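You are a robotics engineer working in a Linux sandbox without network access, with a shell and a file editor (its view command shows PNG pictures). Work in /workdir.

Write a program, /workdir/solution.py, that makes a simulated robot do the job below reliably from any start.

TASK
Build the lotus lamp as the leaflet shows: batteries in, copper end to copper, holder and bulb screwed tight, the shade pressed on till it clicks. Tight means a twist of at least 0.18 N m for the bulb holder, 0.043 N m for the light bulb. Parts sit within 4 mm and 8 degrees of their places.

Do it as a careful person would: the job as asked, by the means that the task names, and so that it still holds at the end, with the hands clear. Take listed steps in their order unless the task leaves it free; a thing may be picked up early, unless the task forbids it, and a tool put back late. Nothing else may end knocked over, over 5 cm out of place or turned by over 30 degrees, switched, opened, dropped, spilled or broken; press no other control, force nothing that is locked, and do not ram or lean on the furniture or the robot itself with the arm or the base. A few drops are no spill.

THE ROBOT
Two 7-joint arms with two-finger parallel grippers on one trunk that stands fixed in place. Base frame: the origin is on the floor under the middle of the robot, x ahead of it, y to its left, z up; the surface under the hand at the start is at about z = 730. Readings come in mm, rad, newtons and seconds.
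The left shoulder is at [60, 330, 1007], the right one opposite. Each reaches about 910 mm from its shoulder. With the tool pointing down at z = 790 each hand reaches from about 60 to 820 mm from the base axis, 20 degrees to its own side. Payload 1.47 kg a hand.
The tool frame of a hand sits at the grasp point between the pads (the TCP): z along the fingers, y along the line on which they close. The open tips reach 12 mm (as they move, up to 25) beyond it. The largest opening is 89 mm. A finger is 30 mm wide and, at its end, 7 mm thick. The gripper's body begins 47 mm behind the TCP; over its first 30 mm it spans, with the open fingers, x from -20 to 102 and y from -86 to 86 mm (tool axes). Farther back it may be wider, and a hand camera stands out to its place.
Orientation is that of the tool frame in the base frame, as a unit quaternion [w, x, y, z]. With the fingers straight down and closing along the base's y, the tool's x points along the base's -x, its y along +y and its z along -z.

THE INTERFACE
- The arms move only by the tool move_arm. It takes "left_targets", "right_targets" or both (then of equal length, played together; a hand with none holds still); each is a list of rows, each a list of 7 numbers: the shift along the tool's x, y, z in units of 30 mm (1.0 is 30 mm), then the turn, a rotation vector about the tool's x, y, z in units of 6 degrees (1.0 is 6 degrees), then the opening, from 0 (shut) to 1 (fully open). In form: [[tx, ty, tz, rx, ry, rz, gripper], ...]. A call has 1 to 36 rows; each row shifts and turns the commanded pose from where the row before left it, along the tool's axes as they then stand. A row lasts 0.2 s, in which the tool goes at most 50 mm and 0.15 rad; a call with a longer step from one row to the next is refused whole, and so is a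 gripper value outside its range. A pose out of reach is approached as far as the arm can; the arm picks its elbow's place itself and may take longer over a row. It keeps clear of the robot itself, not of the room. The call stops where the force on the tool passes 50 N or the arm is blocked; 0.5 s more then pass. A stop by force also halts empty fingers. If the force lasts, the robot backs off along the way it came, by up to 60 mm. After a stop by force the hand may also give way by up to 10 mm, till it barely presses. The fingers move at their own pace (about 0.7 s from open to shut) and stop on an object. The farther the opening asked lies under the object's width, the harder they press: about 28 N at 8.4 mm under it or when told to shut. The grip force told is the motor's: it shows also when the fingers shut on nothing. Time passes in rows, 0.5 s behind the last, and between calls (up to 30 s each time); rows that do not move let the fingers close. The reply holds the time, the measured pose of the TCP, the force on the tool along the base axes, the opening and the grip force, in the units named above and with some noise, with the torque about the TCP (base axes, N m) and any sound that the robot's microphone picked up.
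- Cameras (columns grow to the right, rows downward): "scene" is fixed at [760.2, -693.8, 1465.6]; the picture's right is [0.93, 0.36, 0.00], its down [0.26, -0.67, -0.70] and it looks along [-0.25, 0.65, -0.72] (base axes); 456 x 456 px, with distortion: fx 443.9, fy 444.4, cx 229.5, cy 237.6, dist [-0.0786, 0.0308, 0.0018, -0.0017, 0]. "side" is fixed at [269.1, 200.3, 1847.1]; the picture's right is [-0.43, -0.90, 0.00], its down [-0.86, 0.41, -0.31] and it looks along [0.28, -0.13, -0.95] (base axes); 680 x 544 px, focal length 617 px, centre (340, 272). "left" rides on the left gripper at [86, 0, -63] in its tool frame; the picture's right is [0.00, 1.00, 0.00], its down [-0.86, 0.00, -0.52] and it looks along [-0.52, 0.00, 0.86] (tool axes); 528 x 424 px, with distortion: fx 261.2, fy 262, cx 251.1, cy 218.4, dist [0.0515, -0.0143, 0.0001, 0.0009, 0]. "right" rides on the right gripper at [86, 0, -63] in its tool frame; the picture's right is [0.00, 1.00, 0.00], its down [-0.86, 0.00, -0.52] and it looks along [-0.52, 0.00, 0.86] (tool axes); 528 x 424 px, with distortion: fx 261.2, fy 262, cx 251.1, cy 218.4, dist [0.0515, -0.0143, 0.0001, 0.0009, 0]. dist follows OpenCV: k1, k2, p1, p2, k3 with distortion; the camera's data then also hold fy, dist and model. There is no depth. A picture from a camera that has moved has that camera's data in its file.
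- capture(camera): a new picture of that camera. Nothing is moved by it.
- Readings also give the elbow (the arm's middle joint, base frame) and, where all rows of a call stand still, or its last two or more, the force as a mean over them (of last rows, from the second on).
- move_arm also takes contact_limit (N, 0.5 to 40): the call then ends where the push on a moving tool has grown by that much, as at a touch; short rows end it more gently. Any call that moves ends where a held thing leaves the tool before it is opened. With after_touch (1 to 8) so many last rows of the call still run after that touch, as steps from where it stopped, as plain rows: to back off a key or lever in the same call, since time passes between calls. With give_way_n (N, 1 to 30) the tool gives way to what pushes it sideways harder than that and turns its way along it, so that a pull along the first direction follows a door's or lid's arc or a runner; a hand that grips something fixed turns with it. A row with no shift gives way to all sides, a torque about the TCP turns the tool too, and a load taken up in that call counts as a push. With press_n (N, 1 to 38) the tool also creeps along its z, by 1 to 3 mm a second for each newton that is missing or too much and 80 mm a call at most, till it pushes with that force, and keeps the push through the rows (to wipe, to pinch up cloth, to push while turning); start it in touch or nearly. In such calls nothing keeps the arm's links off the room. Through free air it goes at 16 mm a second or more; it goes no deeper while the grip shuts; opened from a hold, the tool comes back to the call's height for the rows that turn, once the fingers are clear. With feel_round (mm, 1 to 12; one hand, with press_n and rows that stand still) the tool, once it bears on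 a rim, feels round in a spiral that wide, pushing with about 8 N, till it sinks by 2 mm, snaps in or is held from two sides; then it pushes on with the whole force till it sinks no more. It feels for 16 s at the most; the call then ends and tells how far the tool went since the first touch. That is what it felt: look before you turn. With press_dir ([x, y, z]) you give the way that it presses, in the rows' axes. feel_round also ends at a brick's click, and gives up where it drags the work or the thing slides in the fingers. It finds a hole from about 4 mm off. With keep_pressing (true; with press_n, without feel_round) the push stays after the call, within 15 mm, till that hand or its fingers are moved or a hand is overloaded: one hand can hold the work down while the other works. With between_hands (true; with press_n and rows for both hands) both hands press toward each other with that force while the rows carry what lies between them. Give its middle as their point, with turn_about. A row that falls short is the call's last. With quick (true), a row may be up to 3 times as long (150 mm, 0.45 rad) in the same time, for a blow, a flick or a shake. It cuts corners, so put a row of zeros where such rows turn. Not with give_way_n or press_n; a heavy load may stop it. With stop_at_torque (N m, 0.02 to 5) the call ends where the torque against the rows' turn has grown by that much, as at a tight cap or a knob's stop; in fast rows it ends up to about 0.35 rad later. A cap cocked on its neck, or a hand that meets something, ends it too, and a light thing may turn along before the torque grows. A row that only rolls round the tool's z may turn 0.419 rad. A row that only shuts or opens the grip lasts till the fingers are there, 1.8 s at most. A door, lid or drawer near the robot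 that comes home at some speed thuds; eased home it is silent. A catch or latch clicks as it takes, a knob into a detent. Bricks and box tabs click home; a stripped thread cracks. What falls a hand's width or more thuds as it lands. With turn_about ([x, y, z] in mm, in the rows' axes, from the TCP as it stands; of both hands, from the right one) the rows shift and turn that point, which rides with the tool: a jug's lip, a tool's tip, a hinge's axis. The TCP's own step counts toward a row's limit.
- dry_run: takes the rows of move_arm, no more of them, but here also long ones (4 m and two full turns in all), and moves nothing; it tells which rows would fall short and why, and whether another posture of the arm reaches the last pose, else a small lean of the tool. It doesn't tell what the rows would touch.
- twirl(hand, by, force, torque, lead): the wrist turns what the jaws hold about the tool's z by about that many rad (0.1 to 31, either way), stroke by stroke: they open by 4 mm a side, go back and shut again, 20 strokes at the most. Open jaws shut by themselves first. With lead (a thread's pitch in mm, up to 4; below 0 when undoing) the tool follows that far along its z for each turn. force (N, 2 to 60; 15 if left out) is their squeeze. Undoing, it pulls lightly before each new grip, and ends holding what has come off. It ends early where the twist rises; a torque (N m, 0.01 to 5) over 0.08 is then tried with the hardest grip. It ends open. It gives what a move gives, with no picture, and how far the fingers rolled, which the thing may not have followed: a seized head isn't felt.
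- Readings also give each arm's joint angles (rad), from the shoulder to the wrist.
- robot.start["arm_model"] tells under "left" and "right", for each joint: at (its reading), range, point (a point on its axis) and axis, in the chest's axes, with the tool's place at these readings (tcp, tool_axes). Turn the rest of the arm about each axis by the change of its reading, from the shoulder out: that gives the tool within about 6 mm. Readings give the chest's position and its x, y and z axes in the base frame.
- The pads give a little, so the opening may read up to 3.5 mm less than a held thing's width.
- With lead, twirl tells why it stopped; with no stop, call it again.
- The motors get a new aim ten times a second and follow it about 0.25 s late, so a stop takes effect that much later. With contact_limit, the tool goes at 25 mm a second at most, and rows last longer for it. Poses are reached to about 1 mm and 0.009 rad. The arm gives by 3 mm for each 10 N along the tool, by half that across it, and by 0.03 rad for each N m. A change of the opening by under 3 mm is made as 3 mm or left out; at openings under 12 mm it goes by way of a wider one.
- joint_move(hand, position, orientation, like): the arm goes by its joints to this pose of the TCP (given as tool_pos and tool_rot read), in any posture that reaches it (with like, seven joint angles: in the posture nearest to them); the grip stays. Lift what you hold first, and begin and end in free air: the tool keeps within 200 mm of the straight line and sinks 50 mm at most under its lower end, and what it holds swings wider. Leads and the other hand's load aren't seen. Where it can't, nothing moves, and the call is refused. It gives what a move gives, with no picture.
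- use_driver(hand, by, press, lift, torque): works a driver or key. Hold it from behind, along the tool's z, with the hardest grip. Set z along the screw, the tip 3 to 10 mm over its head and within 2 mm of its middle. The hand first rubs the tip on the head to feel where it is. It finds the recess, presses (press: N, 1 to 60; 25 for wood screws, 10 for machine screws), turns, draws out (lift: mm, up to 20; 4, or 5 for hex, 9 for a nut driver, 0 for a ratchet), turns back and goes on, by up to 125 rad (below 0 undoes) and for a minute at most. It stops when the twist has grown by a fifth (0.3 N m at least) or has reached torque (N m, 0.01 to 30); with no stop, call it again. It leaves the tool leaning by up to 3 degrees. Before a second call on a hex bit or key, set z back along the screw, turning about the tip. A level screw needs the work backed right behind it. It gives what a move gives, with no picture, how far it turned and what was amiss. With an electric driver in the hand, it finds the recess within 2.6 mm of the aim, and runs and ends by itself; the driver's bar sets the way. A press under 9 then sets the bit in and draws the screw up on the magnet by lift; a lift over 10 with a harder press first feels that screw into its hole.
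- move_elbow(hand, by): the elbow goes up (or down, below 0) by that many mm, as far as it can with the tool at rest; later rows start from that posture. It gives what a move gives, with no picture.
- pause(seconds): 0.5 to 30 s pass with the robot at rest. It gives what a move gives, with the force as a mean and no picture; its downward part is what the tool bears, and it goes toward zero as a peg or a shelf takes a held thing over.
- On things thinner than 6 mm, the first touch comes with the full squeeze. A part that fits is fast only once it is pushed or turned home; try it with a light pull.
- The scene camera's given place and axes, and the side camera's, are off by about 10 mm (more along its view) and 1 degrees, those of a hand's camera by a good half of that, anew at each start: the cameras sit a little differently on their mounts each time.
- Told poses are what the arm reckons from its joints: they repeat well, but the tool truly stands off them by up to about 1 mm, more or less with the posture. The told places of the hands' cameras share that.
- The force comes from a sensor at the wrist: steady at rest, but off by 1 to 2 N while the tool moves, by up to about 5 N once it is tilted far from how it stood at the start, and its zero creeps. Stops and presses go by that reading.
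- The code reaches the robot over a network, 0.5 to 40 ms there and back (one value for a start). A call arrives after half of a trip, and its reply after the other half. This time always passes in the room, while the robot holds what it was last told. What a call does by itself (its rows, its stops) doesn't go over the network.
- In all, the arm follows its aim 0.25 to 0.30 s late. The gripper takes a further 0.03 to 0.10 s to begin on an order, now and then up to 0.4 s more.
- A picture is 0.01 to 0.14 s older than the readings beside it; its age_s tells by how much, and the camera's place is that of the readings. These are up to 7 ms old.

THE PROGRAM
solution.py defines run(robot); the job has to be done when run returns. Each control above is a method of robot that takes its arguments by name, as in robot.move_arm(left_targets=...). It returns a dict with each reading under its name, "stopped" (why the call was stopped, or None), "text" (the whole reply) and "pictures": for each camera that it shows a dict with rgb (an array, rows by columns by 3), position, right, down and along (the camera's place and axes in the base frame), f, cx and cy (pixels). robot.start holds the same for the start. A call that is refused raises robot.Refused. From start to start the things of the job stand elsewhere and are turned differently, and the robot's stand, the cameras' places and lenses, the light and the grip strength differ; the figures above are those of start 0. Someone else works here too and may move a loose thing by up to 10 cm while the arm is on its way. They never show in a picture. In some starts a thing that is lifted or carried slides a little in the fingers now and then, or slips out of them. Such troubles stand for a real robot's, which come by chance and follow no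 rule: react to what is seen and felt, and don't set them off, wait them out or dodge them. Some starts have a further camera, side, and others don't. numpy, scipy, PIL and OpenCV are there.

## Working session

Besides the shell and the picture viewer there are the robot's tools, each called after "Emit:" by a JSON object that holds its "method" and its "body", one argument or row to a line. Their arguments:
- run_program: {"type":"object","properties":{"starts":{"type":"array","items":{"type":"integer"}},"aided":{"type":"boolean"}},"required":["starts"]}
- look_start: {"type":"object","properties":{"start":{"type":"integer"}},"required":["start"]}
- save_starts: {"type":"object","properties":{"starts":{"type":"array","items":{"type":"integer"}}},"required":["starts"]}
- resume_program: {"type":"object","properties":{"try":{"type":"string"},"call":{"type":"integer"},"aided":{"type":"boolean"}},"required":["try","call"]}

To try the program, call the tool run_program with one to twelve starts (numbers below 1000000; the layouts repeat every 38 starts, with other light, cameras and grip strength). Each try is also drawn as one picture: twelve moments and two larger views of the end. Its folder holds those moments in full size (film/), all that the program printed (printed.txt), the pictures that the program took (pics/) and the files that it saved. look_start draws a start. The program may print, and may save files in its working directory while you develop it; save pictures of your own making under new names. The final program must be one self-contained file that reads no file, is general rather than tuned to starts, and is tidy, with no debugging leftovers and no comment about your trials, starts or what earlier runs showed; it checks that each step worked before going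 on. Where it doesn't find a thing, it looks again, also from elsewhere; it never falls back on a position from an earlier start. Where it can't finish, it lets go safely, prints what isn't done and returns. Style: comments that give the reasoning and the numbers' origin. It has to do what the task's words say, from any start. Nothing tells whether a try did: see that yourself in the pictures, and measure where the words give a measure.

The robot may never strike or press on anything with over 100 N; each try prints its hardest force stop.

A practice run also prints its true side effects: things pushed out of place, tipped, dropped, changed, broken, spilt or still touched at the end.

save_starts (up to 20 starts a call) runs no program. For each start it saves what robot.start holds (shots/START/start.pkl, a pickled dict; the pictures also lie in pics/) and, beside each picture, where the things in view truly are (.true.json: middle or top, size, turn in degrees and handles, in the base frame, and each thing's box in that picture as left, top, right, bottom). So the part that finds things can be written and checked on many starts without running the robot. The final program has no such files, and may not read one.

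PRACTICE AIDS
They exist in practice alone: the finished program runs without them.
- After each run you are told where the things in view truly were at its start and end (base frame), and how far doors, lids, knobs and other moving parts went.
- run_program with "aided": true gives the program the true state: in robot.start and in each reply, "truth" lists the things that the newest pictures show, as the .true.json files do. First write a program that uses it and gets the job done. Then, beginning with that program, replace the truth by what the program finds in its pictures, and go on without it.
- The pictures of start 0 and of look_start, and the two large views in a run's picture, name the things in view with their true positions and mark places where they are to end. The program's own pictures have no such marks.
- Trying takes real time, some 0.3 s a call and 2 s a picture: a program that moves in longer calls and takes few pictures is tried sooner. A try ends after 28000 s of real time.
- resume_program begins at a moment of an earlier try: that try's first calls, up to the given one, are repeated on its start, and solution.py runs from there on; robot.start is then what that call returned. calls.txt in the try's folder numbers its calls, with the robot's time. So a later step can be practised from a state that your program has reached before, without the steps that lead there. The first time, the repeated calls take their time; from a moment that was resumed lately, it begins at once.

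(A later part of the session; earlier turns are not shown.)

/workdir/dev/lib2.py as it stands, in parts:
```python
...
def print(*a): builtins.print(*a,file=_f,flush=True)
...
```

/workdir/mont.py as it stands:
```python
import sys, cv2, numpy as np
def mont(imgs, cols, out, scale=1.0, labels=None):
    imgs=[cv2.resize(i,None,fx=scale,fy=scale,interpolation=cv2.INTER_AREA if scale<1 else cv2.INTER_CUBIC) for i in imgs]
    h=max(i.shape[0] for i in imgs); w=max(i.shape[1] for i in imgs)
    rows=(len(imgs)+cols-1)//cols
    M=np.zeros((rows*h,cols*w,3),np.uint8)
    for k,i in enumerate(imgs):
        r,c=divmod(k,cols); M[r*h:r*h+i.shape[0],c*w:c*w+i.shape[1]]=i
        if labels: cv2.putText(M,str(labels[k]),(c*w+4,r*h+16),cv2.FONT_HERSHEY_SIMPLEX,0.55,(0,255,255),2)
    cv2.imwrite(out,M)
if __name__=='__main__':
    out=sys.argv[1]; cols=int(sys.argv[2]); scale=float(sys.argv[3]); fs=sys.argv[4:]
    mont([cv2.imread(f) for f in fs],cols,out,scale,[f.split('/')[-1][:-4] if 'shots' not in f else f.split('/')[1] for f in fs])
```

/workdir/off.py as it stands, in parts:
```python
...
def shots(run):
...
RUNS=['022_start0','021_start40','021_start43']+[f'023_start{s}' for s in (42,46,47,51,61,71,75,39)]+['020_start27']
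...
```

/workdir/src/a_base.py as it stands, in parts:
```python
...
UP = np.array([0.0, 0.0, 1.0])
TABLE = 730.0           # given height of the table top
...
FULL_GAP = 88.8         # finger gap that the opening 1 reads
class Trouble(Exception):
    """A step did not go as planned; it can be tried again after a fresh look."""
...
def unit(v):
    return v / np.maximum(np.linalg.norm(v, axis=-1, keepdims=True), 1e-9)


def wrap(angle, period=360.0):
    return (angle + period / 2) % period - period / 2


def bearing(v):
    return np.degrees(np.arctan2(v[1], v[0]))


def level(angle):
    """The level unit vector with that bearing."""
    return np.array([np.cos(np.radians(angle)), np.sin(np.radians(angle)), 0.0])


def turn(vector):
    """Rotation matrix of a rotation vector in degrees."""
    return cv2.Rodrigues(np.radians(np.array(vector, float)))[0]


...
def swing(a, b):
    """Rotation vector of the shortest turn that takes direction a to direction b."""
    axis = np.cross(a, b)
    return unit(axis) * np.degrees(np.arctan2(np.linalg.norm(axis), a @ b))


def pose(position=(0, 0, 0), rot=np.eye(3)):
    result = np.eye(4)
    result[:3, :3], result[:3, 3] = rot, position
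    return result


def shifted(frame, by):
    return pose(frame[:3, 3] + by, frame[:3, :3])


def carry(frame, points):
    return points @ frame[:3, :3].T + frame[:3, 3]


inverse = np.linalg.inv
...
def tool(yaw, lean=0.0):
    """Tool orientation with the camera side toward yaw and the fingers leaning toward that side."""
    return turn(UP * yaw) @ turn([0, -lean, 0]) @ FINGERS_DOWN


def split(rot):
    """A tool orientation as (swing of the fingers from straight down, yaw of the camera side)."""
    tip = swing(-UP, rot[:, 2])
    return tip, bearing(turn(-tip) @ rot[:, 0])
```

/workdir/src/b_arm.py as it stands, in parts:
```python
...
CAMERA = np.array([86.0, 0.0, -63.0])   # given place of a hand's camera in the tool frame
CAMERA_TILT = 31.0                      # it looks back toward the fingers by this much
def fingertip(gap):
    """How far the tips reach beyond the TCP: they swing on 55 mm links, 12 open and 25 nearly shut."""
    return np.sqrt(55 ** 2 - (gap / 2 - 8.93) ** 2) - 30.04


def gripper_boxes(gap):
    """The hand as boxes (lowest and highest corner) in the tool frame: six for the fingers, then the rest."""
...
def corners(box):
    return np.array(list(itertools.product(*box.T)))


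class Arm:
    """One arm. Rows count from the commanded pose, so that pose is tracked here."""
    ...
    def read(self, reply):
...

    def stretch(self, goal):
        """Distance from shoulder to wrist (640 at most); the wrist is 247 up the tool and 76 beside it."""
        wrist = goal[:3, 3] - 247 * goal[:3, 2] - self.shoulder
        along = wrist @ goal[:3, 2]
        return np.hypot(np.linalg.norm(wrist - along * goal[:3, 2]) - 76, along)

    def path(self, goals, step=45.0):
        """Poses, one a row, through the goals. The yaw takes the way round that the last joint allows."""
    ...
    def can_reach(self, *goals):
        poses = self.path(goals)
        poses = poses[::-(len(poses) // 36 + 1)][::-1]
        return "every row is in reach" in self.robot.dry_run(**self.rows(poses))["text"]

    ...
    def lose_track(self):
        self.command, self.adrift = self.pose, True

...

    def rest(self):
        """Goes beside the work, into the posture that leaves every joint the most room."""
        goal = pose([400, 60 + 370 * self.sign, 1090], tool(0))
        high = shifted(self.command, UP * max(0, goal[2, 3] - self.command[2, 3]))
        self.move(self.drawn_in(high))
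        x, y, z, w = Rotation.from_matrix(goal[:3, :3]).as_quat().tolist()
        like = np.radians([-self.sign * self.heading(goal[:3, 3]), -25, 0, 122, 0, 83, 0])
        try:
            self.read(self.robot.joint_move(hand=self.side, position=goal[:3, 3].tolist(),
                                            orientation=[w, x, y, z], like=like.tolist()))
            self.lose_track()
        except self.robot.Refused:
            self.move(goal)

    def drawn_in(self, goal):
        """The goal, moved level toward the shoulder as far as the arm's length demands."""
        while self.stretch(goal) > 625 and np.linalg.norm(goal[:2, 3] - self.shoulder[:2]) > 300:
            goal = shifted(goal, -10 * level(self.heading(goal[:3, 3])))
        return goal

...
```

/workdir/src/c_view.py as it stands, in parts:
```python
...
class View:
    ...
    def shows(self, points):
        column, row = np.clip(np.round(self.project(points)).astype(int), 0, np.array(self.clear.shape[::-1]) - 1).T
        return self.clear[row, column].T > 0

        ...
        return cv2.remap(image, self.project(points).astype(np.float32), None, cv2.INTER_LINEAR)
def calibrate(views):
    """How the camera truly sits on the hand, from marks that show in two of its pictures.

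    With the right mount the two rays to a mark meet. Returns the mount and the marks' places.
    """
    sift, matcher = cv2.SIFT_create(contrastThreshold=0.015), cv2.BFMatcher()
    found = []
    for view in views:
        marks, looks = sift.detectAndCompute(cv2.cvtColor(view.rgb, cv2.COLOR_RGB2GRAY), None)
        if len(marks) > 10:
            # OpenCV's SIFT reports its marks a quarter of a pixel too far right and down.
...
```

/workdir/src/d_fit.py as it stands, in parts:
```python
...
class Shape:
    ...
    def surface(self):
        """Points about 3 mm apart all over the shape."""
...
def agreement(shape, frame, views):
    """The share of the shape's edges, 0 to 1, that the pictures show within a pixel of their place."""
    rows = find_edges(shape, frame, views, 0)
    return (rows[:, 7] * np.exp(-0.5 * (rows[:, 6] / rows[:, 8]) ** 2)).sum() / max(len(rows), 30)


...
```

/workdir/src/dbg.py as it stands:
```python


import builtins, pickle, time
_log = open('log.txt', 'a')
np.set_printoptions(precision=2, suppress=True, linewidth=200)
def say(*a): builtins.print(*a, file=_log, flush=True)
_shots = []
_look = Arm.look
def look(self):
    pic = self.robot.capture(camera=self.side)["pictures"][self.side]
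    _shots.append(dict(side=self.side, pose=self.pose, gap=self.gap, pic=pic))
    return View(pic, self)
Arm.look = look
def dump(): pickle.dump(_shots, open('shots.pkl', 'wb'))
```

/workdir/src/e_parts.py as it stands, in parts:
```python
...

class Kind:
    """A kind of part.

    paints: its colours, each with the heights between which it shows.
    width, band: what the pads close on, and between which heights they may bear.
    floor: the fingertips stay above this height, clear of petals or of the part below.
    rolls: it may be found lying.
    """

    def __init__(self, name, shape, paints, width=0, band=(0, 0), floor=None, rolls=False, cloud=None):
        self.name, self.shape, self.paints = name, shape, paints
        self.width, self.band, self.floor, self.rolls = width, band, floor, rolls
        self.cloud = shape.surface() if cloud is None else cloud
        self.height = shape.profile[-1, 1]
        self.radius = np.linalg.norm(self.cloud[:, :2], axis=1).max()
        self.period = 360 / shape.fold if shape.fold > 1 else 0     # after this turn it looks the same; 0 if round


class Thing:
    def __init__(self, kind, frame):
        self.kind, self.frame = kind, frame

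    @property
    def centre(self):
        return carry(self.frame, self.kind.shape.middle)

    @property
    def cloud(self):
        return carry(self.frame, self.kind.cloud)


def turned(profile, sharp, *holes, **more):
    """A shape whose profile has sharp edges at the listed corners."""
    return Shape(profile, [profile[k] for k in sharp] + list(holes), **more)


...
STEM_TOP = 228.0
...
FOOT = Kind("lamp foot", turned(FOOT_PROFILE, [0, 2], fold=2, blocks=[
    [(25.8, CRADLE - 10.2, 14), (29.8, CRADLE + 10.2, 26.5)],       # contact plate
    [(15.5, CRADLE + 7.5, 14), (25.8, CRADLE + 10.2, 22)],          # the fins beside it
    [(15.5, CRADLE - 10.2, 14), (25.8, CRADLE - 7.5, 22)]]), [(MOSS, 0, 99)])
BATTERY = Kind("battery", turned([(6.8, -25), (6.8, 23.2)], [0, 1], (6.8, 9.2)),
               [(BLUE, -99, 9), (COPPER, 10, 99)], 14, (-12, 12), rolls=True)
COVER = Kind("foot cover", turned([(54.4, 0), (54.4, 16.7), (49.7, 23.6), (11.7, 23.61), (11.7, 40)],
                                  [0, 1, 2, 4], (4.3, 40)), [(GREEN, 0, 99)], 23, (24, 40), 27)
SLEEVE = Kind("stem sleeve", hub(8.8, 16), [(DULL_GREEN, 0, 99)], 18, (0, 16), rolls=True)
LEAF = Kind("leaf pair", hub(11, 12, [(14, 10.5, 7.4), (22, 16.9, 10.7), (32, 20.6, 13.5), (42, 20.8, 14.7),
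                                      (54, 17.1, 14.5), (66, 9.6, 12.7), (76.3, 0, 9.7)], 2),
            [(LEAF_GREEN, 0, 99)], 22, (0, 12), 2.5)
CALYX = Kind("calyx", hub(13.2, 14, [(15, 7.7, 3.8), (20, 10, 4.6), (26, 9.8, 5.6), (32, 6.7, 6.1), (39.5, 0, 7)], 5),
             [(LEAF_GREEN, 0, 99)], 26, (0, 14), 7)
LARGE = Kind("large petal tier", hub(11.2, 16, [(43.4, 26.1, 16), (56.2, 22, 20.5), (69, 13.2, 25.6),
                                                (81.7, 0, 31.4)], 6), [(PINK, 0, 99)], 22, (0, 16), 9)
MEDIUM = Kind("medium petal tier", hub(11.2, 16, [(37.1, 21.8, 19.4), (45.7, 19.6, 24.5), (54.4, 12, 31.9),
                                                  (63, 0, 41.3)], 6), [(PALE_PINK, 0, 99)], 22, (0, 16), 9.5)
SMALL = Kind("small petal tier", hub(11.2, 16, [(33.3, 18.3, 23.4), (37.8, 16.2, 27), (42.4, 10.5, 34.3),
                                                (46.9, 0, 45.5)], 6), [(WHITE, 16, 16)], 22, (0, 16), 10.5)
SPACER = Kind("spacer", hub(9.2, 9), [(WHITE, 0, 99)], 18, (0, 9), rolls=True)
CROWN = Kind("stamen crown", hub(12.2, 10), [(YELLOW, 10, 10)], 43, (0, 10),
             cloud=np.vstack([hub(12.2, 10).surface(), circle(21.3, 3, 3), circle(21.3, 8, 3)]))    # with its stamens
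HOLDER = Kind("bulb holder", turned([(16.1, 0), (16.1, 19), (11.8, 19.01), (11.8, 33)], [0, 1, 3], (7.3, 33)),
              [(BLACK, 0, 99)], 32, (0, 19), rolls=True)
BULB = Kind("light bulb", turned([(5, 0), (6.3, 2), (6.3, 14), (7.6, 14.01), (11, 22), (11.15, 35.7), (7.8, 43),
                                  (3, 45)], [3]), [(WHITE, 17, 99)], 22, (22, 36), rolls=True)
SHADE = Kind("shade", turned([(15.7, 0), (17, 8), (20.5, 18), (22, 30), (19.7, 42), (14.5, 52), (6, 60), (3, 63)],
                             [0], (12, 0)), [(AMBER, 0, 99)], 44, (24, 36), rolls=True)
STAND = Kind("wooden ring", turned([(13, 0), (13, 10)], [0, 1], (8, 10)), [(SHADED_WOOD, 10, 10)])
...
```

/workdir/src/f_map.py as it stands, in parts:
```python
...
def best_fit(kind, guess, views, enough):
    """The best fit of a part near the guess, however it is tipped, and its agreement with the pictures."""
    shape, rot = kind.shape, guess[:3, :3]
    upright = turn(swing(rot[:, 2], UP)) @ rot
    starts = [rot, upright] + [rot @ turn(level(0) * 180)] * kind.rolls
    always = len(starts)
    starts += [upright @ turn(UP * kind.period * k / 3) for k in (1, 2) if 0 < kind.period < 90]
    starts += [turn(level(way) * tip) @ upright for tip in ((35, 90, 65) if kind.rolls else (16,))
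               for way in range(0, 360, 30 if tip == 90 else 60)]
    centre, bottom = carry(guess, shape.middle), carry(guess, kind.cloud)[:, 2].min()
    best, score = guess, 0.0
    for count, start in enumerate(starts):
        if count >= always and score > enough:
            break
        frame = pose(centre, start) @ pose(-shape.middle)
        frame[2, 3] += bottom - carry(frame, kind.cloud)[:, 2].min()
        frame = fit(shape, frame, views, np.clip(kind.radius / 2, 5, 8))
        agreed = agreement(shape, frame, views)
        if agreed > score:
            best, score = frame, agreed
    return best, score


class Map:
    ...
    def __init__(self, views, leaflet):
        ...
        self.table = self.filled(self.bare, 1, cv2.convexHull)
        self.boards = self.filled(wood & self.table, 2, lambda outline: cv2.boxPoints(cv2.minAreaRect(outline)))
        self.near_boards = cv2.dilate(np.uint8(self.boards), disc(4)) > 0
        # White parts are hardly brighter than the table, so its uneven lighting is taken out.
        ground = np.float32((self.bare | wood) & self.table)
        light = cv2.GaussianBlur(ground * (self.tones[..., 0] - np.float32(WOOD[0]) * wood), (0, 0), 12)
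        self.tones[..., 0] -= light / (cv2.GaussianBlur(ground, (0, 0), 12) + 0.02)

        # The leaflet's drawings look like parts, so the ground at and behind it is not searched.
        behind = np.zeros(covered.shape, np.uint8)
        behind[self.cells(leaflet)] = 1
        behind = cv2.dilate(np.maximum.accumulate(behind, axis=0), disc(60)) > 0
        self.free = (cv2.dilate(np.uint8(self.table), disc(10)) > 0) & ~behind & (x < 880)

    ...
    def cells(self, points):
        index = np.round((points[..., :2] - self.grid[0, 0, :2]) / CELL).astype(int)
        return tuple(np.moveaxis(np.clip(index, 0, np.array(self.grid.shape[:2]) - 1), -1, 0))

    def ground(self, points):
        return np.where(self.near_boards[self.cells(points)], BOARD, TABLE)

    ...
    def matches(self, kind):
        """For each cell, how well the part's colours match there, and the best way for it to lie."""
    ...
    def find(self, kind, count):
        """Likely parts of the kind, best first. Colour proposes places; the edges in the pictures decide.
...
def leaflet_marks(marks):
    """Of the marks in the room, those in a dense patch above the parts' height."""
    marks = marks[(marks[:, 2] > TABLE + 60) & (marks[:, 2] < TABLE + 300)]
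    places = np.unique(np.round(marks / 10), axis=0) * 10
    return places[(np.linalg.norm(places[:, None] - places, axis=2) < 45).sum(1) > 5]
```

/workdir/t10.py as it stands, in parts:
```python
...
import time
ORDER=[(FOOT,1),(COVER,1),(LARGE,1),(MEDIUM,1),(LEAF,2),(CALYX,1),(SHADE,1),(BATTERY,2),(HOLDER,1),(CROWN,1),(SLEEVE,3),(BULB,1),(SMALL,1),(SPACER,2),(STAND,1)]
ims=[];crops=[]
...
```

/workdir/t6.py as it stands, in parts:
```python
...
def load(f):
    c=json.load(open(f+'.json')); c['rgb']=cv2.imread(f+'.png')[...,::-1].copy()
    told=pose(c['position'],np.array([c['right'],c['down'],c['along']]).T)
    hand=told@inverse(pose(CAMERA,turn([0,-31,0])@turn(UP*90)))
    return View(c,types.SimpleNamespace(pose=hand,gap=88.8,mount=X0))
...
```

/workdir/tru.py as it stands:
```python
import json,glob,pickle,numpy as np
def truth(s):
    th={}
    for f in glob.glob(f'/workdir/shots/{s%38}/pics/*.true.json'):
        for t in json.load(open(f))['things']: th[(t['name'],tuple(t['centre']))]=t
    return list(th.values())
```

View /workdir/tmp/b.png

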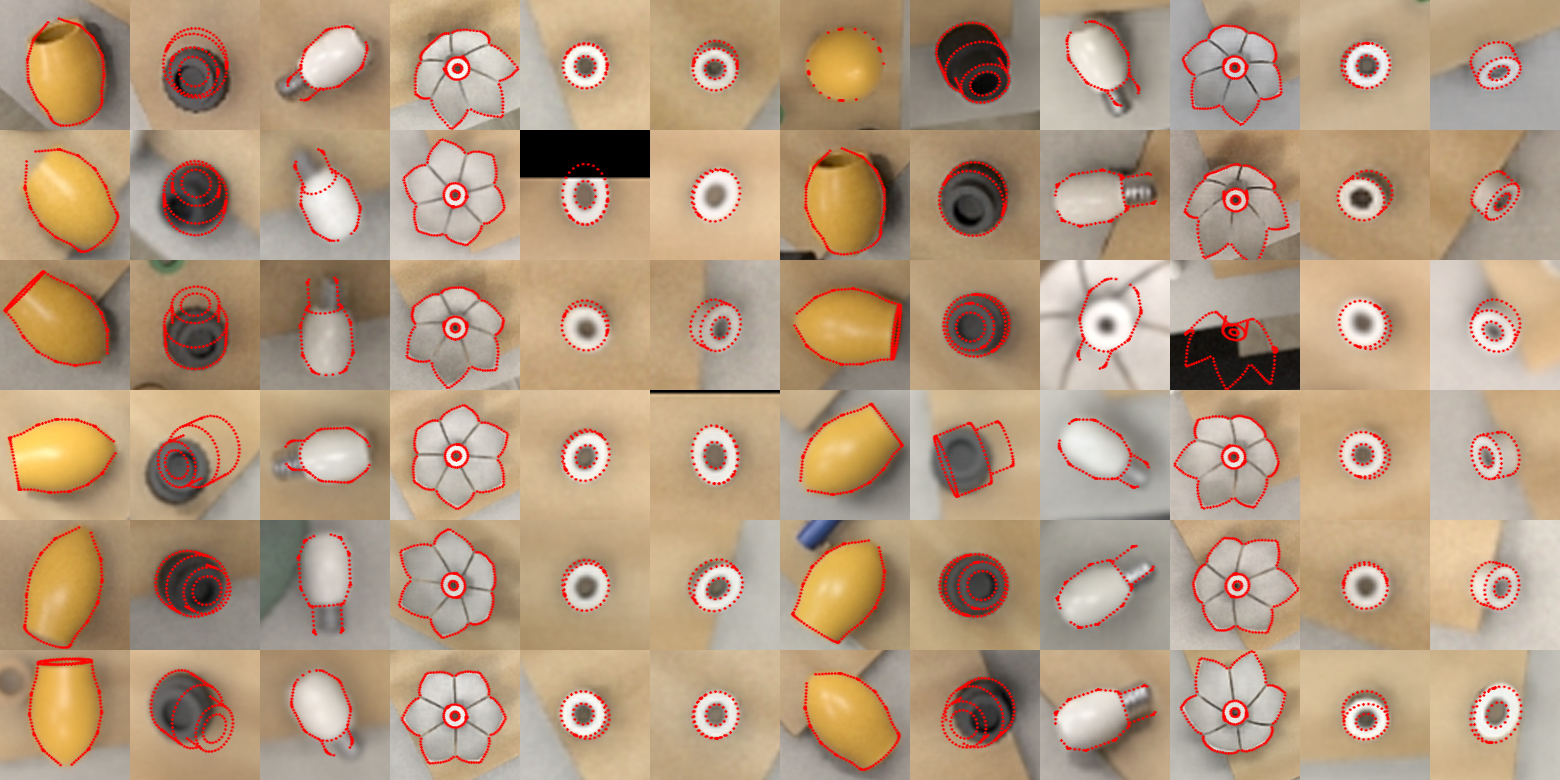

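```bash
cd /workdir && cat > t12.py <<'E'
from off import *
for r,p in ((RUNS[0],(542,-90)),(RUNS[6],(600,-344)),(RUNS[10],(612,-148)),(RUNS[11],(622,-370))):
    V,cal=shots(r); p=np.array([*p,745.]); m=Map(V[:16],leaflet_marks(np.vstack([cal[h][1] for h in cal])))
    sc,ways=m.matches(HOLDER); c=m.cells(p); print('colour',sc[c[0]-4:c[0]+5,c[1]-4:c[1]+5].max())
    vs=sorted([v for v in V[:16] if v.shows(p)],key=lambda v:np.linalg.norm(v.eye-p))[:5]
    f,a=best_fit(HOLDER,pose([*p[:2],736]),vs,.72); print(f[:3,3],f[:3,2],a)
    for k,n in [(FOOT,1),(COVER,1),(LARGE,1),(MEDIUM,1),(LEAF,2),(CALYX,1),(SHADE,1),(BATTERY,2)]:
        m.find(k,n)
    sc,ways=m.matches(HOLDER); print('  later',sc[c[0]-4:c[0]+5,c[1]-4:c[1]+5].max(),m.free[c])
E
python t12.py
```

```text
colour 0.54458004
[538.25 -83.79 755.37] [-0.02 -0.   -1.  ] 0.9473472078409928
  later 0.54458004 True
colour 0.48756865
[ 599.42 -338.84  754.12] [-0.03 -0.06 -1.  ] 0.9096294253916553
  later 0.48756865 True
colour 0.51532555
[ 610.83 -143.02  751.29] [-0.09  0.04 -1.  ] 0.8489547534380065
  later 0.51532555 True
colour 0.6251246
[ 619.25 -367.78  734.65] [-0.02  0.01  1.  ] 0.8562194574285986
  later 0.6251246 True
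```

```bash
cd /workdir && python - <<'E'
def sub(f,a,b):
    s=open(f).read(); assert s.count(a)==1,(f,a,s.count(a)); open(f,'w').write(s.replace(a,b))
sub('src/f_map.py','''        agreed = agreement(shape, frame, views)
''','''        # A part sunk into the table would hide its ill-fitting end, so sinking counts against it.
        agreed = agreement(shape, frame, views) - 0.08 * max(0, TABLE - 3 - carry(frame, kind.cloud)[:, 2].min())
''')
sub('t10.py','(BULB,1),(SMALL,1)','(SMALL,1),(BULB,1)')
# arm: wrist and forearm
sub('src/b_arm.py','''    def stretch(self, goal):
        """Distance from shoulder to wrist (640 at most); the wrist is 247 up the tool and 76 beside it."""
        wrist = goal[:3, 3] - 247 * goal[:3, 2] - self.shoulder
        along = wrist @ goal[:3, 2]
        return np.hypot(np.linalg.norm(wrist - along * goal[:3, 2]) - 76, along)
''','''    def wrist(self, goal):
        """Where the forearm ends: 247 up the tool and 76 beside it, toward the shoulder (from the arm's model)."""
        along, joint = goal[:3, 2], goal[:3, 3] - 247 * goal[:3, 2]
        toward = self.shoulder - joint
        return joint + 76 * unit(toward - along * (toward @ along))

    def stretch(self, goal):
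        return np.linalg.norm(self.wrist(goal) - self.shoulder)

    def strain(self, goal):
        """A cost that is 0 for an easy pose and grows toward the ends of the arm's range."""
        stretch, roll = self.stretch(goal), abs(self.roll(goal))
        if not 290 < stretch < 632 or roll > 150:
            return np.inf
        return 0.3 * max(0, stretch - 600, 340 - stretch) + 0.15 * max(0, roll - 90)

    def forearm(self, goal):
        """Points along the forearm (351 long, after an upper arm of 298), taking the elbow to be up."""
        wrist = self.wrist(goal)
        length, back = np.linalg.norm(self.shoulder - wrist), unit(self.shoulder - wrist)
        along = np.clip((length ** 2 + 351 ** 2 - 298 ** 2) / (2 * length), -351, 351)
        elbow = wrist + along * back + np.sqrt(351 ** 2 - along ** 2) * unit(UP - back * back[2])
        return np.linspace(wrist, elbow, 7)
''')
E
timeout 550 python t10.py; cat runs/019_start0/log.txt | head -30; ls runs/019_start0
```

```text
0 7 s [small petal tier (0.4, 0.79) next (0.61, 0.34)]
40 6 s 
43 8 s lamp foot(0.73, 0.45) ERR d1 tilt2/0 yaw-61; leaf pair(0.63, 0.85) ERR d2 tilt14/0 yaw0
42 7 s lamp foot(0.66, 0.51) ERR d1 tilt0/0 yaw60
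46 9 s lamp foot(0.73, 0.5) ERR d1 tilt1/0 yaw-64
47 8 s lamp foot(0.7, 0.44) ERR d1 tilt0/0 yaw-53; [spacer (0.4, 0.72) next (0.48, 0.6)]
51 7 s lamp foot(0.71, 0.39) ERR d1 tilt1/0 yaw53
61 8 s 
71 8 s 
75 8 s lamp foot(0.73, 0.4) ERR d1 tilt1/0 yaw39
39 7 s lamp foot(0.74, 0.44) ERR d1 tilt1/0 yaw55
27 7 s 
l [ 399.7  329.7 1059.9] e [-0.3 -0.3 -0.1] 0.36 F [-0.2, 0.0, -0.1] T [0.01, -0.03, 0.01] gap 88.8 0.1 j7 -2.56 t 1.4 
l [ 400.1  329.7 1059.8] e [ 0.1 -0.3 -0.2] 0.20 F [0.0, -0.1, 0.1] T [0.01, -0.01, 0.0] gap 88.8 0.0 j7 0.17 t 7.2 
r [ 399.8 -249.9 1029.6] e [-0.2  0.1 -0.4] 0.20 F [0.1, 0.1, 0.4] T [-0.02, 0.01, 0.01] gap 88.8 0.0 j7 0.37 t 13.0 
l [503.  197.7 869.1] e [ 0.7 -0.1 -0.2] 0.28 F [0.1, -0.4, -0.1] T [0.04, 0.03, 0.05] gap 88.8 0.1 j7 -1.63 t 16.1 
== battery
r [ 379.9 -121.5  866.3] e [ 1.3 -1.3 -0.2] 0.09 F [0.0, 0.2, 0.7] T [-0.05, 0.06, -0.03] gap 27.7 0.1 j7 1.36 t 18.2 
r [ 379.1 -120.5  781.7] e [ 0.5 -0.3  0.2] 0.09 F [0.1, 0.2, 0.7] T [-0.03, 0.07, -0.02] gap 27.7 0.1 j7 1.37 t 19.8 
r [ 378.9 -120.9  766.8] e [ 0.3 -0.7  0.3] 0.09 F [0.1, 0.3, 0.7] T [-0.05, 0.08, -0.02] gap 27.7 0.1 j7 1.38 t 21.1 
r [ 378.8 -120.8  766.8] e [ 0.2 -0.6  0.3] 0.09 F [0.0, 0.3, 0.6] T [-0.06, 0.05, -0.03] gap 13.9 27.7 j7 1.38 t 22.3 
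r [ 378.8 -120.5  886.9] e [ 0.2 -0.3  0.4] 0.32 F [-0.3, 0.4, 0.5] T [-0.04, 0.02, -0.03] gap 13.9 28.3 j7 1.22 t 23.7 
r [483.3  14.2 886. ] e [ 0.4  0.3 -0.3] 0.31 F [0.0, 0.2, 0.2] T [-0.05, 0.03, -0.02] gap 13.9 27.9 j7 0.43 t 25.3 
r [510.3  25.3 805.7] e [ 0.  -0.8 -0.6] 0.18 F [-0.1, 0.1, 0.2] T [-0.04, 0.03, -0.02] gap 13.9 27.4 j7 0.58 t 26.4 
r [562.   48.  796.2] e [ 0.6 -0.9 -0.1] 0.04 F [-0.2, 0.0, 0.7] T [-0.02, 0.02, -0.01] gap 13.9 28.3 j7 0.53 t 27.8 
r [561.9  48.  792. ] e [ 0.5 -0.9  5.7] 0.14 F [-0.1, 0.0, 0.0] T [-0.06, 0.03, 0.01] gap 13.9 27.8 j7 0.53 t 29.0 ["stopped in row 4 (right hand): the force on the tool changed by as much as was asked; the commanded pose now lies on the row's line, as far along as the tool got"]
r [562.1  48.1 792. ] e [-5.7 -3.6  5.7] 0.13 F [-0.6, -0.3, 0.6] T [-0.01, 0.04, 0.04] gap 13.9 28.3 j7 0.53 t 30.0 ["stopped in row 2 (right hand): the force on the tool changed by as much as was asked; the commanded pose now lies on the row's line, as far along as the tool got"]
du -3.7251112733964273
r [560.1  47.7 785.4] e [ 1.2 -0.1  4.1] 1.06 F [0.3, 0.3, 0.4] T [-0.09, 0.09, -0.01] gap 13.9 27.9 j7 0.57 t 31.9 ["stopped in row 6 (right hand): the force on the tool changed by as much as was asked; the commanded pose now lies on the row's line, as far along as the tool got"]
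r [560.8  47.9 783.9] e [ 1.9  0.1 11.6] 1.12 F [0.1, 0.1, 0.3] T [-0.05, 0.05, -0.02] gap 13.5 28.1 j7 0.57 t 33.5 ["stopped in row 5 (right hand): the force on the tool changed by as much as was asked; the commanded pose now lies on the row's line, as far along as the tool got"]
      TRUE battery [([563.0, 54.0, 761.0], -64.0, 102), ([397.0, -182.0, 743.0], -78.0, 90)]
r [559.9  47.4 784.4] e [ 0.1 -0.7  0.4] 1.12 F [0.1, 0.2, 0.5] T [-0.05, 0.05, -0.02] gap 17.5 0.2 j7 0.57 t 34.7 
r [562.7  48.6 794.7] e [ 0.2 -0.7  0.4] 1.06 F [0.2, 0.3, 0.4] T [-0.07, 0.06, -0.01] gap 17.5 0.0 j7 0.56 t 35.6 
      TRUE battery [([563.0, 55.0, 757.0], -62.0, 107), ([397.0, -182.0, 743.0], -78.0, 90)]
r [565.6  49.5 796.6] e [ 0.4 -0.8 -0. ] 1.12 F [0.1, 0.3, 0.4] T [-0.06, 0.05, -0.02] gap 0.0 23.1 j7 0.56 t 36.8 
r [566.2  50.4 791.3] e [1.  0.1 7.7] 0.64 F [0.3, 0.2, 1.2] T [-0.1, 0.09, -0.01] gap 0.0 22.8 j7 0.56 t 38.6 ["stopped in row 6 (right hand): the force on the tool changed by as much as was asked; the commanded pose now lies on the row's line, as far along as the tool got"]
r [565.4  50.1 791.2] e [ 0.1 -0.   1.4] 0.54 F [0.4, 0.4, 2.9] T [-0.06, 0.05, -0.02] gap 0.0 21.7 j7 0.56 t 39.5 
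r [565.6  50.1 791. ] e [ 0.3 -0.   2.7] 0.39 F [-0.4, -0.6, 5.6] T [-0.05, 0.08, 0.0] gap 0.0 21.7 j7 0.56 t 40.5 
r [566.1  50.3 790.6] e [0.8 0.2 3.8] 0.36 F [-0.5, -0.6, 6.9] T [-0.08, 0.09, -0.01] gap 0.0 21.9 j7 0.56 t 41.5 
r [566.7  50.3 790.4] e [1.4 0.2 5.1] 0.26 F [-0.8, -0.9, 8.0] T [-0.09, 0.09, -0.02] gap 0.0 22.4 j7 0.56 t 42.5 
r [566.9  50.4 790.3] e [1.6 0.3 6.5] 0.28 F [-0.8, -2.1, 9.4] T [-0.11, 0.09, -0.02] gap 0.0 22.3 j7 0.56 t 43.4 
r [567.4  50.9 790. ] e [2.1 0.8 7.7] 0.14 F [-0.4, -2.2, 11.4] T [-0.1, 0.08, -0.01] gap 0.0 22.5 j7 0.56 t 44.4 
calls.txt
film
film.png
log.pkl
log.txt
pics
printed.txt
solution.py
```

```bash
cd /workdir && for r in 015 016 017 018; do echo $r; grep -c . runs/${r}_start0/log.txt; done; grep -h -B7 -A3 -i "snap" runs/01[5-8]_start0/log.txt | cut -c1-260 | tail -14; grep -h "twist" runs/01[2-8]_start0/log.txt | cut -c1-520 | tail -4
```

```text
015
80
016
18
017
51
018
14
r [ 555.3   78.8 1051.1] e [ 0.1  0.1 -0.7] 0.26 F [-1.1, -0.8, 8.8] T [0.12, -0.05, -0.01] gap 12.9 1.0 j7 0.04 t 603.9 
[-1.11, -0.68, 7.09]
r [ 555.4   78.8 1050.6] e [ 0.1  0.  -0.5] 0.87 F [-1.3, -0.7, 18.9] T [0.1, -0.04, -0.01] gap 13.2 0.7 j7 0.04 t 605.4 
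[-1.38, -0.94, 17.61]
r [ 555.3   79.1 1049.8] e [-0.1  0.3 -0.8] 0.49 F [-4.0, -2.6, 27.6] T [0.02, 0.02, -0.01] gap 13.5 2.1 j7 0.04 t 607.0 ['heard: snap']
[-3.65, -2.38, 25.88]
r [ 555.2   79.3 1049.6] e [-0.1  0.2 -0.2] 0.41 F [-2.9, -2.2, 34.2] T [0.0, -0.03, 0.02] gap 13.2 17.3 j7 0.04 t 609.1 
[-3.14, -2.23, 33.36]
r [554.7  79.1 980.9] e   F [-0.4, -0.2, 0.6] T [0.03, -0.07, 0.0] gap 47.5 0.2 j7 0.41 t 468.5 ['fingers rolled: 1.309', 'strokes: 3', 'stopped: the twist at the wrist rose to the torque asked for']
r [ 554.1   78.1 1012.2] e   F [-0.3, -0.3, 0.3] T [0.04, -0.05, 0.0] gap 32.7 0.1 j7 -0.13 t 562.4 ['fingers rolled: 0.175', 'strokes: 2', 'stopped: the twist at the wrist rose to the torque asked for']
```

```bash
cd /workdir && python - <<'E'
def sub(f,a,b):
    s=open(f).read(); assert s.count(a)==1,(f,a,s.count(a)); open(f,'w').write(s.replace(a,b))
s=open('src/e_parts.py').read()
a=s.index('class Kind'); b=s.index('class Thing')
s=s[:a]+'''class Kind:
    """A kind of part.

    paints: its colours, each with the heights between which it shows.
    grips: where the pads may close on it, as (width, lowest height for the fingertips, highest height).
    rolls: it may be found lying.
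    """

    def __init__(self, name, shape, paints=(), grips=(), rolls=False, cloud=None):
        self.name, self.shape, self.paints, self.grips, self.rolls = name, shape, paints, grips, rolls
        self.cloud = shape.surface() if cloud is None else cloud
        self.height = shape.profile[-1, 1]
        self.radius = np.linalg.norm(self.cloud[:, :2], axis=1).max()
        self.period = 360 / shape.fold if shape.fold > 1 else 0     # after this turn it looks the same; 0 if round


'''+s[b:]
for x,y in [('14, (-12, 12), rolls','[(13.6, -9, 9)], rolls'),('23, (24, 40), 27)','[(23, 27, 40)])'),('18, (0, 16), rolls','[(17.6, 2, 16)], rolls'),
 ('22, (0, 12), 2.5)','[(22, 3, 12)])'),('26, (0, 14), 7)','[(26, 7, 14)])'),('22, (0, 16), 9)','[(22, 9, 16)])'),('22, (0, 16), 9.5)','[(22, 9.5, 16)])'),
 ('22, (0, 16), 10.5)','[(22, 10.5, 16)])'),('18, (0, 9), rolls','[(18, 1.5, 9)], rolls'),('43, (0, 10),','[(42.6, 2, 10)],'),('32, (0, 19), rolls','[(32, 8, 19), (23.6, 21, 33)], rolls'),
 ('22, (22, 36), rolls','[(22.2, 21, 37)], rolls'),('44, (24, 36), rolls','[(44, 23, 37)], rolls'),
 ('BATTERY = Kind','STEM = Kind("stem", turned([(4, 14), (4, STEM_TOP)], [1]), grips=[(8, 207, 226), (8, 218, 227)])\nBATTERY = Kind')]:
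    assert s.count(x)==1,x; s=s.replace(x,y)
open('src/e_parts.py','w').write(s)
sub('src/c_view.py','''def calibrate(views):''','''

def calibrate(views):''')
sub('src/b_arm.py','''    def rest(self):''','''    def twirl(self, **options):
        """Turns what lies between the fingers clockwise; true once the twist has reached the torque asked."""
        self.read(self.robot.twirl(hand=self.side, **options))
        self.lose_track()
        self.opening = min(1.0, self.gap / FULL_GAP)
        return "rose to the torque" in self.stopped

    def rest(self):''')
sub('src/b_arm.py','''goal = pose([400, 60 + 370 * self.sign, 1090], tool(0))''','''goal = pose([400, 50 + 420 * self.sign, 1090], tool(0))''')
E
cat > src/g_lamp.py <<'E'

# ---------------------------------------------------------------- the lamp

class Lamp:
    """The foot and its stem, with the parts put on so far. It is fitted to pictures like one shape."""

    middle = np.zeros(3)

    def __init__(self, frame):
        self.frame, self.parts = frame, []      # the parts' frames count from the foot's
        self.body, self.girth = np.zeros((0, 3)), np.zeros(320)
        self.add(FOOT, pose())
        self.add(STEM, pose())

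    def add(self, kind, frame):
        self.parts.append(Thing(kind, frame))
        self.body = np.vstack([self.body, self.parts[-1].cloud])
        if kind is not BATTERY:
            radius, height = kind.shape.profile.T
            self.girth = np.maximum(self.girth, np.interp(np.arange(320) - frame[2, 3], height, radius, 0, 0))

    def count(self, kind):
        return sum(part.kind is kind for part in self.parts)

    @property
    def cloud(self):
        return carry(self.frame, self.body)

    @property
    def top(self):
        return self.body[:, 2].max()

    def edges(self, eye):
        """As for a shape, without the edges inside another part or behind one."""
        found = [(part.frame, *part.kind.shape.edges(carry(inverse(part.frame), eye))) for part in self.parts]
        points = np.vstack([carry(frame, points) for frame, points, _ in found])
        normals = np.vstack([normals @ frame[:3, :3].T for frame, _, normals in found])
        sight = points[:, None] + unit(eye - points)[:, None] * np.array([[2, 6, 12, 20]]).T
        girth = self.girth[np.clip(np.round(sight[..., 2]).astype(int), 0, len(self.girth) - 1)]
        seen = (np.hypot(sight[..., 0], sight[..., 1]) > girth - 1).all(1)

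        # A depth map with cells of 0.014 rad, in which the body's points leave few holes.
        rays = (np.vstack([self.body, points]) - eye) @ turn(swing(UP, unit(UP * 120 - eye)))
        depth = np.linalg.norm(rays, axis=1)
        cell = np.round((rays[:, :2] / depth[:, None] + 1) / 0.014) @ [150, 1]
        nearest = np.full(150 * 150, np.inf)
        np.minimum.at(nearest, cell.astype(int), depth)
        seen &= (depth < nearest[cell.astype(int)] + 30)[len(self.body):]
        return points[seen], normals[seen]

    def match(self, guess, views, reach=3.0, slack=(30, 30, 1, 0.03, 0.03, 5)):
        frame = fit(self, guess, views, reach, slack)
        return agreement(self, frame, views), frame

    def locate(self, views):
        """Corrects the frame from the pictures and tells how far that moved it."""
        score, frame = self.match(self.frame, views)
        say("    lamp", round(score, 2), frame[:3, 3], round(bearing(frame[:3, 0]), 1))  # DBG
        if score < 0.5:
            score, frame = max((score, frame), self.search(views), key=lambda entry: entry[0])
            say("    searched", round(score, 2), frame[:3, 3], round(bearing(frame[:3, 0]), 1))  # DBG
        if score < 0.35:
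            raise Trouble("the lamp is not where it stood")
        moved, self.frame = np.linalg.norm((frame - self.frame)[:2, 3]), frame
        return moved

    def search(self, views):
        """Tries every place within the 100 mm that a thing may be moved, nearest first, and then every turn."""
        def best(guesses, enough, *how):
            result = (0.0, self.frame)
            for guess in guesses:
                score, frame = self.match(guess, views, *how)
                if score > result[0] + 0.02:
                    result = (score, frame)
                if score > enough:
                    break
            return result

        steps = sorted(itertools.product(range(-108, 109, 18), repeat=2), key=np.linalg.norm)
        places = [shifted(self.frame, [x, y, 0]) for x, y in steps if np.hypot(x, y) < 115]
        frame = best(places, 0.55, 14.0, (30, 30, 0.1, 0.03, 0.03, 0.1))[1]
        frame = best([frame @ pose(rot=turn(UP * yaw)) for yaw in sorted(range(-90, 90, 9), key=abs)], 1.0)[1]
        return self.match(frame, views, 3.0, (30, 30, 4, 1, 1, 5))      # it may now stand on a board's edge

E
cat > src/h_plan.py <<'E'

# ---------------------------------------------------------------- planning

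FLIP = turn([180, 0, 0])


def box_distance(hand, boxes, points):
    """How far the points keep from the boxes of a hand at this pose, 40 at most; below 0 if one is inside."""
    local = (points - hand[:3, 3]) @ hand[:3, :3]
    local = local[((local > boxes[:, 0].min(0) - 40) & (local < boxes[:, 1].max(0) + 40)).all(1), None]
    return np.maximum(boxes[:, 0] - local, local - boxes[:, 1]).max(2).min(initial=40)


class Room:
    """What an arm has to keep clear of: the ground, and points on everything that stands on it."""

    def __init__(self, ground, clouds):
        self.ground, self.points = ground, np.vstack(clouds)
        self.tall = self.points[self.points[:, 2] > TABLE + 100][::3]

    def headroom(self, hand, boxes):
        points = carry(hand, np.vstack([corners(box) for box in boxes]))
        return (points[:, 2] - self.ground(points)).min()

    def clearance(self, arm, hand, boxes):
        forearm = np.linalg.norm(self.tall[:, None] - arm.forearm(hand), axis=2).min(initial=100) - 60
        return min(box_distance(hand, boxes, self.points), forearm)

    def routes(self, arm, goal, boxes):
        """Ways for the hand to get to the goal, the clearest and shortest first."""
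        start, routes = arm.command, [[goal]]
        for height in (860, 940, 1010, 1070, 1120):
            if height > min(start[2, 3], goal[2, 3]):
                up, over = (arm.drawn_in(shifted(end, UP * max(0, height - end[2, 3]))) for end in (start, goal))
                heading = arm.heading(start[:3, 3] + goal[:3, 3] - arm.shoulder)
                near = pose([*(arm.shoulder + 400 * level(heading))[:2], height], tool(heading))
                routes += [[up, goal], [over, goal], [up, over, goal], [up, near, over, goal]]

        def cost(route):
            total = 0
            for hand in arm.path(route, 30):
                space = min(self.clearance(arm, hand, boxes), self.headroom(hand, boxes))
                total += 1 + max(0, 35 - space) ** 2 / 25 + 200 * (space < 3) + min(arm.strain(hand) / 5, 30)
            return total

        return sorted(routes, key=cost)

    def viewpoints(self, arm, point, distance):
        """Two poses from which the camera sees the point from 50 degrees apart, or None."""
        sight = turn([0, 8 - CAMERA_TILT, 0]) @ UP      # 8 degrees off the camera's axis, away from the fingers
        boxes = gripper_boxes(FULL_GAP)
        for back, aside, lean in itertools.product((0, 40, 90), (0, 35, -35, 70, -70), (15, 35, 55)):
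            yaw = arm.heading(point) + aside
            rots = [turn(level(yaw) * side) @ tool(yaw, lean) for side in (-25, 25)]
            hands = [pose(point - rot @ (CAMERA + (distance + back) * sight), rot) for rot in rots]
            if all(arm.strain(hand) < 6 and self.clearance(arm, hand, boxes) > 20
                   and self.headroom(hand, boxes) > 20 for hand in hands):
                return hands
        return None

    def grasps(self, arm, thing):
        """Ways to take the thing, best first, each as (cost, pose of the hand, width gripped)."""
        kind, found = thing.kind, []
        for cost, rot, lean, frame in self.approaches(arm, thing):
            # The costs found below only add, so later approaches cannot beat what is there.
            while found and found[0][0] <= cost:
                yield found.pop(0)
            options = [option for grip in kind.grips for beside in (0, -5, 5, -10, 10)
                       for option in self.settle(arm, Thing(kind, frame), rot, lean, grip, beside)]
            found += [(cost + more, hand, width) for more, hand, width in sorted(options, key=lambda o: o[0])[:2]]
            found.sort(key=lambda option: option[0])
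        yield from found

    @staticmethod
    def approaches(arm, thing):
        """Tool orientations whose pads lie nearly along the thing's axis, with a cost for each, cheapest first."""
        kind, found = thing.kind, []
        leans = [(lean, abs(lean) / 3) for lean in range(-30, 31, 10)]
        if kind.rolls or kind is STEM:
            leans += [(lean, 6 + abs(lean - 90) / 3) for lean in range(45, 121, 15)]
        if kind is BATTERY:     # leaning along it lets the hand pass the stem
            leans = [(90 + lean, abs(lean - 42) / 3) for lean in range(24, 61, 6)]
        sides = [0, 180, 7, -7, 173, 187] if kind is LEAF else range(0, 360, 10)    # across a leaf's blades
        frames = [thing.frame]
        if kind in (BATTERY, SLEEVE, SPACER):       # either end may point to the camera's side
            frames.append(thing.frame @ pose(2 * kind.shape.middle * (kind is not BATTERY), FLIP))
        for frame, side, (lean, cost), twist in itertools.product(frames, sides, leans, (0, 6, -6, 12, -12)):
            rot = frame[:3, :3] @ turn(level(side) * twist) @ tool(side, lean)
            slant = np.degrees(np.arccos(np.clip(-rot[2, 2], -1, 1)))
            if slant < 62 and (twist == 0 or abs(lean) <= 30):
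                hand = pose(carry(frame, UP * kind.grips[0][1]) - 22 * rot[:, 2], rot)
                cost += arm.strain(hand) + abs(twist) + slant / 8 + abs(arm.roll(hand)) / 40
                found.append((cost, rot, lean, frame))
        return sorted((entry for entry in found if np.isfinite(entry[0])), key=lambda entry: entry[0])[:400]

    def settle(self, arm, thing, rot, lean, grip, beside):
        """Sinks the fingers over the thing as deep as they can go; gives that grasp, if it holds."""
        width, low, high = grip
        shut, spread = gripper_boxes(width + 1), gripper_boxes(width + 9)
        tip, axis = fingertip(width), thing.frame[:3, 2]
        line = carry(thing.frame, np.arange(low, high)[:, None] * UP)
        hand = pose(line.mean(0) - rot @ [beside, 0, tip - 12], rot)
        back = (1.5 - self.headroom(hand, shut[[0, 3]])) / -rot[2, 2]
        if lean <= 45:
            tips = carry(inverse(thing.frame) @ hand, np.vstack([corners(shut[0]), corners(shut[3])]))
            back = max(back, (low - tips[:, 2].min()) / -(rot[:, 2] @ axis))
        for more in (0, 1.5, 3):
            raised = hand @ pose([0, 0, -max(back, 0) - more])
            x, _, z = carry(inverse(raised), line).T
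            held = np.flatnonzero((abs(x) < 14) & (z < tip - (0.5 if lean <= 45 else 2.5)))
            if len(held) < 3:
                return
            own = min(box_distance(raised, boxes, thing.cloud) for boxes in (shut, spread))
            space = min(self.clearance(arm, raised @ pose([0, 0, -up]), spread) for up in (0, 25))
            if own > -1.6 and space > -3 and self.headroom(raised, spread[6:]) > 8:
                cost = 2.5 * max(0, 8 - len(held)) + abs(x[held].mean()) / 4 + abs(held.mean() - len(line) / 2) / 4
                yield cost + max(0, 8 - space) ** 2 / 2 + 3 * max(0, -own), raised, width
                return

E
cat > t14.py <<'E'
from off import *
import time
def say(*a): print(*a)
import builtins; builtins.say=say
class R: start=pickle.load(open('shots/0/start.pkl','rb'))
arms=[Arm(R,s) for s in ('left','right')]
ORDER=[(FOOT,1),(COVER,1),(LARGE,1),(MEDIUM,1),(LEAF,2),(CALYX,1),(SHADE,1),(BATTERY,2),(HOLDER,1),(CROWN,1),(SLEEVE,3),(SMALL,1),(BULB,1),(SPACER,2),(STAND,1)]
for r in ([RUNS[int(a)] for a in sys.argv[1:]] or RUNS):
    V,cal=shots(r); m=Map(V[:16],leaflet_marks(np.vstack([cal[h][1] for h in cal]))); s=int(r.split('start')[1]); T=truth(s)
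    things=[t for k,n in ORDER for t in m.find(k,n)[:n]]
    foot=things.pop(0); lamp=Lamp(pose([*foot.frame[:2,3],TABLE],turn(UP*bearing(foot.frame[:3,0])))); t0=time.time()
    vs=sorted([v for v in V[:16] if v.shows(foot.centre)],key=lambda v:np.linalg.norm(v.eye-foot.centre))[:4]
    sc,f=lamp.search(vs); q=[q for q in T if q['name']=='lamp foot'][0]; print('==',s,'lamp',round(sc,2),f[:3,3]-[*q['centre'][:2],730],wrap(bearing(f[:3,0])-q['yaw']+90,180).round(1),round(time.time()-t0,1),'s'); lamp.frame=f
    out=[]
    for t in things:
        if t.kind is STAND: continue
        room=Room(m.ground,[o.cloud for o in things if o is not t]+[lamp.cloud]); t0=time.time()
        arm=min(arms,key=lambda a:np.linalg.norm(a.shoulder[:2]-t.centre[:2]))
        g=next(room.grasps(arm,t),None); vp=room.viewpoints(arm,t.centre,170+t.kind.radius/2)
        if g is None: out.append(f'{t.kind.name} NONE {t.centre.round()} tilt {np.degrees(np.arccos(t.frame[2,2])):.0f}')
        elif g[0]>22 or vp is None or len(sys.argv)>1: h=inverse(t.frame)@g[1]; out.append(f'{t.kind.name} cost {g[0]:.0f} lean {np.degrees(np.arccos(-h[2,2])):.0f} tcp {h[:3,3].round(1)} roll {arm.roll(g[1]):.0f} {time.time()-t0:.1f}s {"NOVIEW" if vp is None else ""}')
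    print('\n'.join(out))
E
timeout 550 python t14.py 0
```

```text
== 0 lamp 0.84 [ 1.37 -0.64  1.56] 0.2 2.8 s
foot cover cost 0 lean 0 tcp [ 0.  -0.  51.9] roll 3 0.2s 
large petal tier cost 5 lean 0 tcp [-0.   0.  33.9] roll 3 0.7s 
medium petal tier cost 7 lean 0 tcp [ 0.   0.  34.4] roll 9 2.2s 
leaf pair cost 3 lean 0 tcp [ 0.   0.  29.4] roll -2 0.1s 
leaf pair cost 6 lean 0 tcp [ 0.  -0.  27.9] roll 1 0.1s 
calyx cost 9 lean nan tcp [ 0.   0.  31.8] roll -3 1.0s NOVIEW
shade cost 15 lean 90 tcp [ -3.4 -19.2  39.5] roll 62 0.3s NOVIEW
battery NONE [ 397. -182.  742.] tilt 89
battery NONE [ 384. -119.  743.] tilt 90
bulb holder cost 0 lean 0 tcp [ 0.   0.  45.9] roll 3 0.2s 
stamen crown cost 4 lean 0 tcp [ 0.  -0.  25.4] roll -1 0.6s NOVIEW
stem sleeve cost 0 lean 180 tcp [  0.    0.  -12.8] roll 3 0.4s 
stem sleeve cost 1 lean 0 tcp [ 0.  -0.  28.8] roll 4 0.3s NOVIEW
stem sleeve cost 5 lean 180 tcp [ -0.    0.  -17.2] roll -50 1.3s 
small petal tier cost 26 lean 20 tcp [-1.1 -0.  39.2] roll -4 0.7s NOVIEW
light bulb cost 18 lean 60 tcp [-14.4   8.3  38.1] roll -20 1.6s NOVIEW
spacer cost 3 lean 0 tcp [ 0.   0.  26.5] roll 5 0.5s 
spacer cost 20 lean 20 tcp [-1.3  0.2 30.6] roll 2 0.6s NOVIEW/workdir/t14.py:21: RuntimeWarning: invalid value encountered in arccos
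  elif g[0]>22 or vp is None or len(sys.argv)>1: h=inverse(t.frame)@g[1]; out.append(f'{t.kind.name} cost {g[0]:.0f} lean {np.degrees(np.arccos(-h[2,2])):.0f} tcp {h[:3,3].round(1)} roll {arm.roll(g[1]):.0f} {time.time()-t0:.1f}s {"NOVIEW" if vp is None else ""}')
```

```bash
cd /workdir && cat > dev/s4.py <<'E'
def run(robot):
    arms = [Arm(robot, s) for s in ('left', 'right')]
    for arm in arms: arm.rest(); say(arm.joints)
    for arm in arms:
      for hd in (-30, 0, 35, 60):
        for z, lean, roll in ((770, 0, 0), (880, 15, 0), (770, 42, 0), (770, 42, 90), (770, -20, 0), (1000, 90, 0), (1000, 90, 45)):
            res = []
            for d in (190, 230, 270, 310, 350, 400, 450, 500):
                h = hd * -arm.sign
                g = pose([*(arm.shoulder + d * level(h))[:2], z], tool(h + roll, lean))
                if arm.stretch(g) > 330: continue
                up = shifted(g, UP * max(0, 950 - z))
                res.append('%d/%d%s' % (d, arm.stretch(g), '+' if arm.can_reach(up, g) else '-'))
            say(arm.side, hd, z, lean, roll, *res)
      break
E
cat src/a_base.py src/b_arm.py src/c_view.py src/dbg.py dev/s4.py > solution.py
```

```text
(no output)
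```

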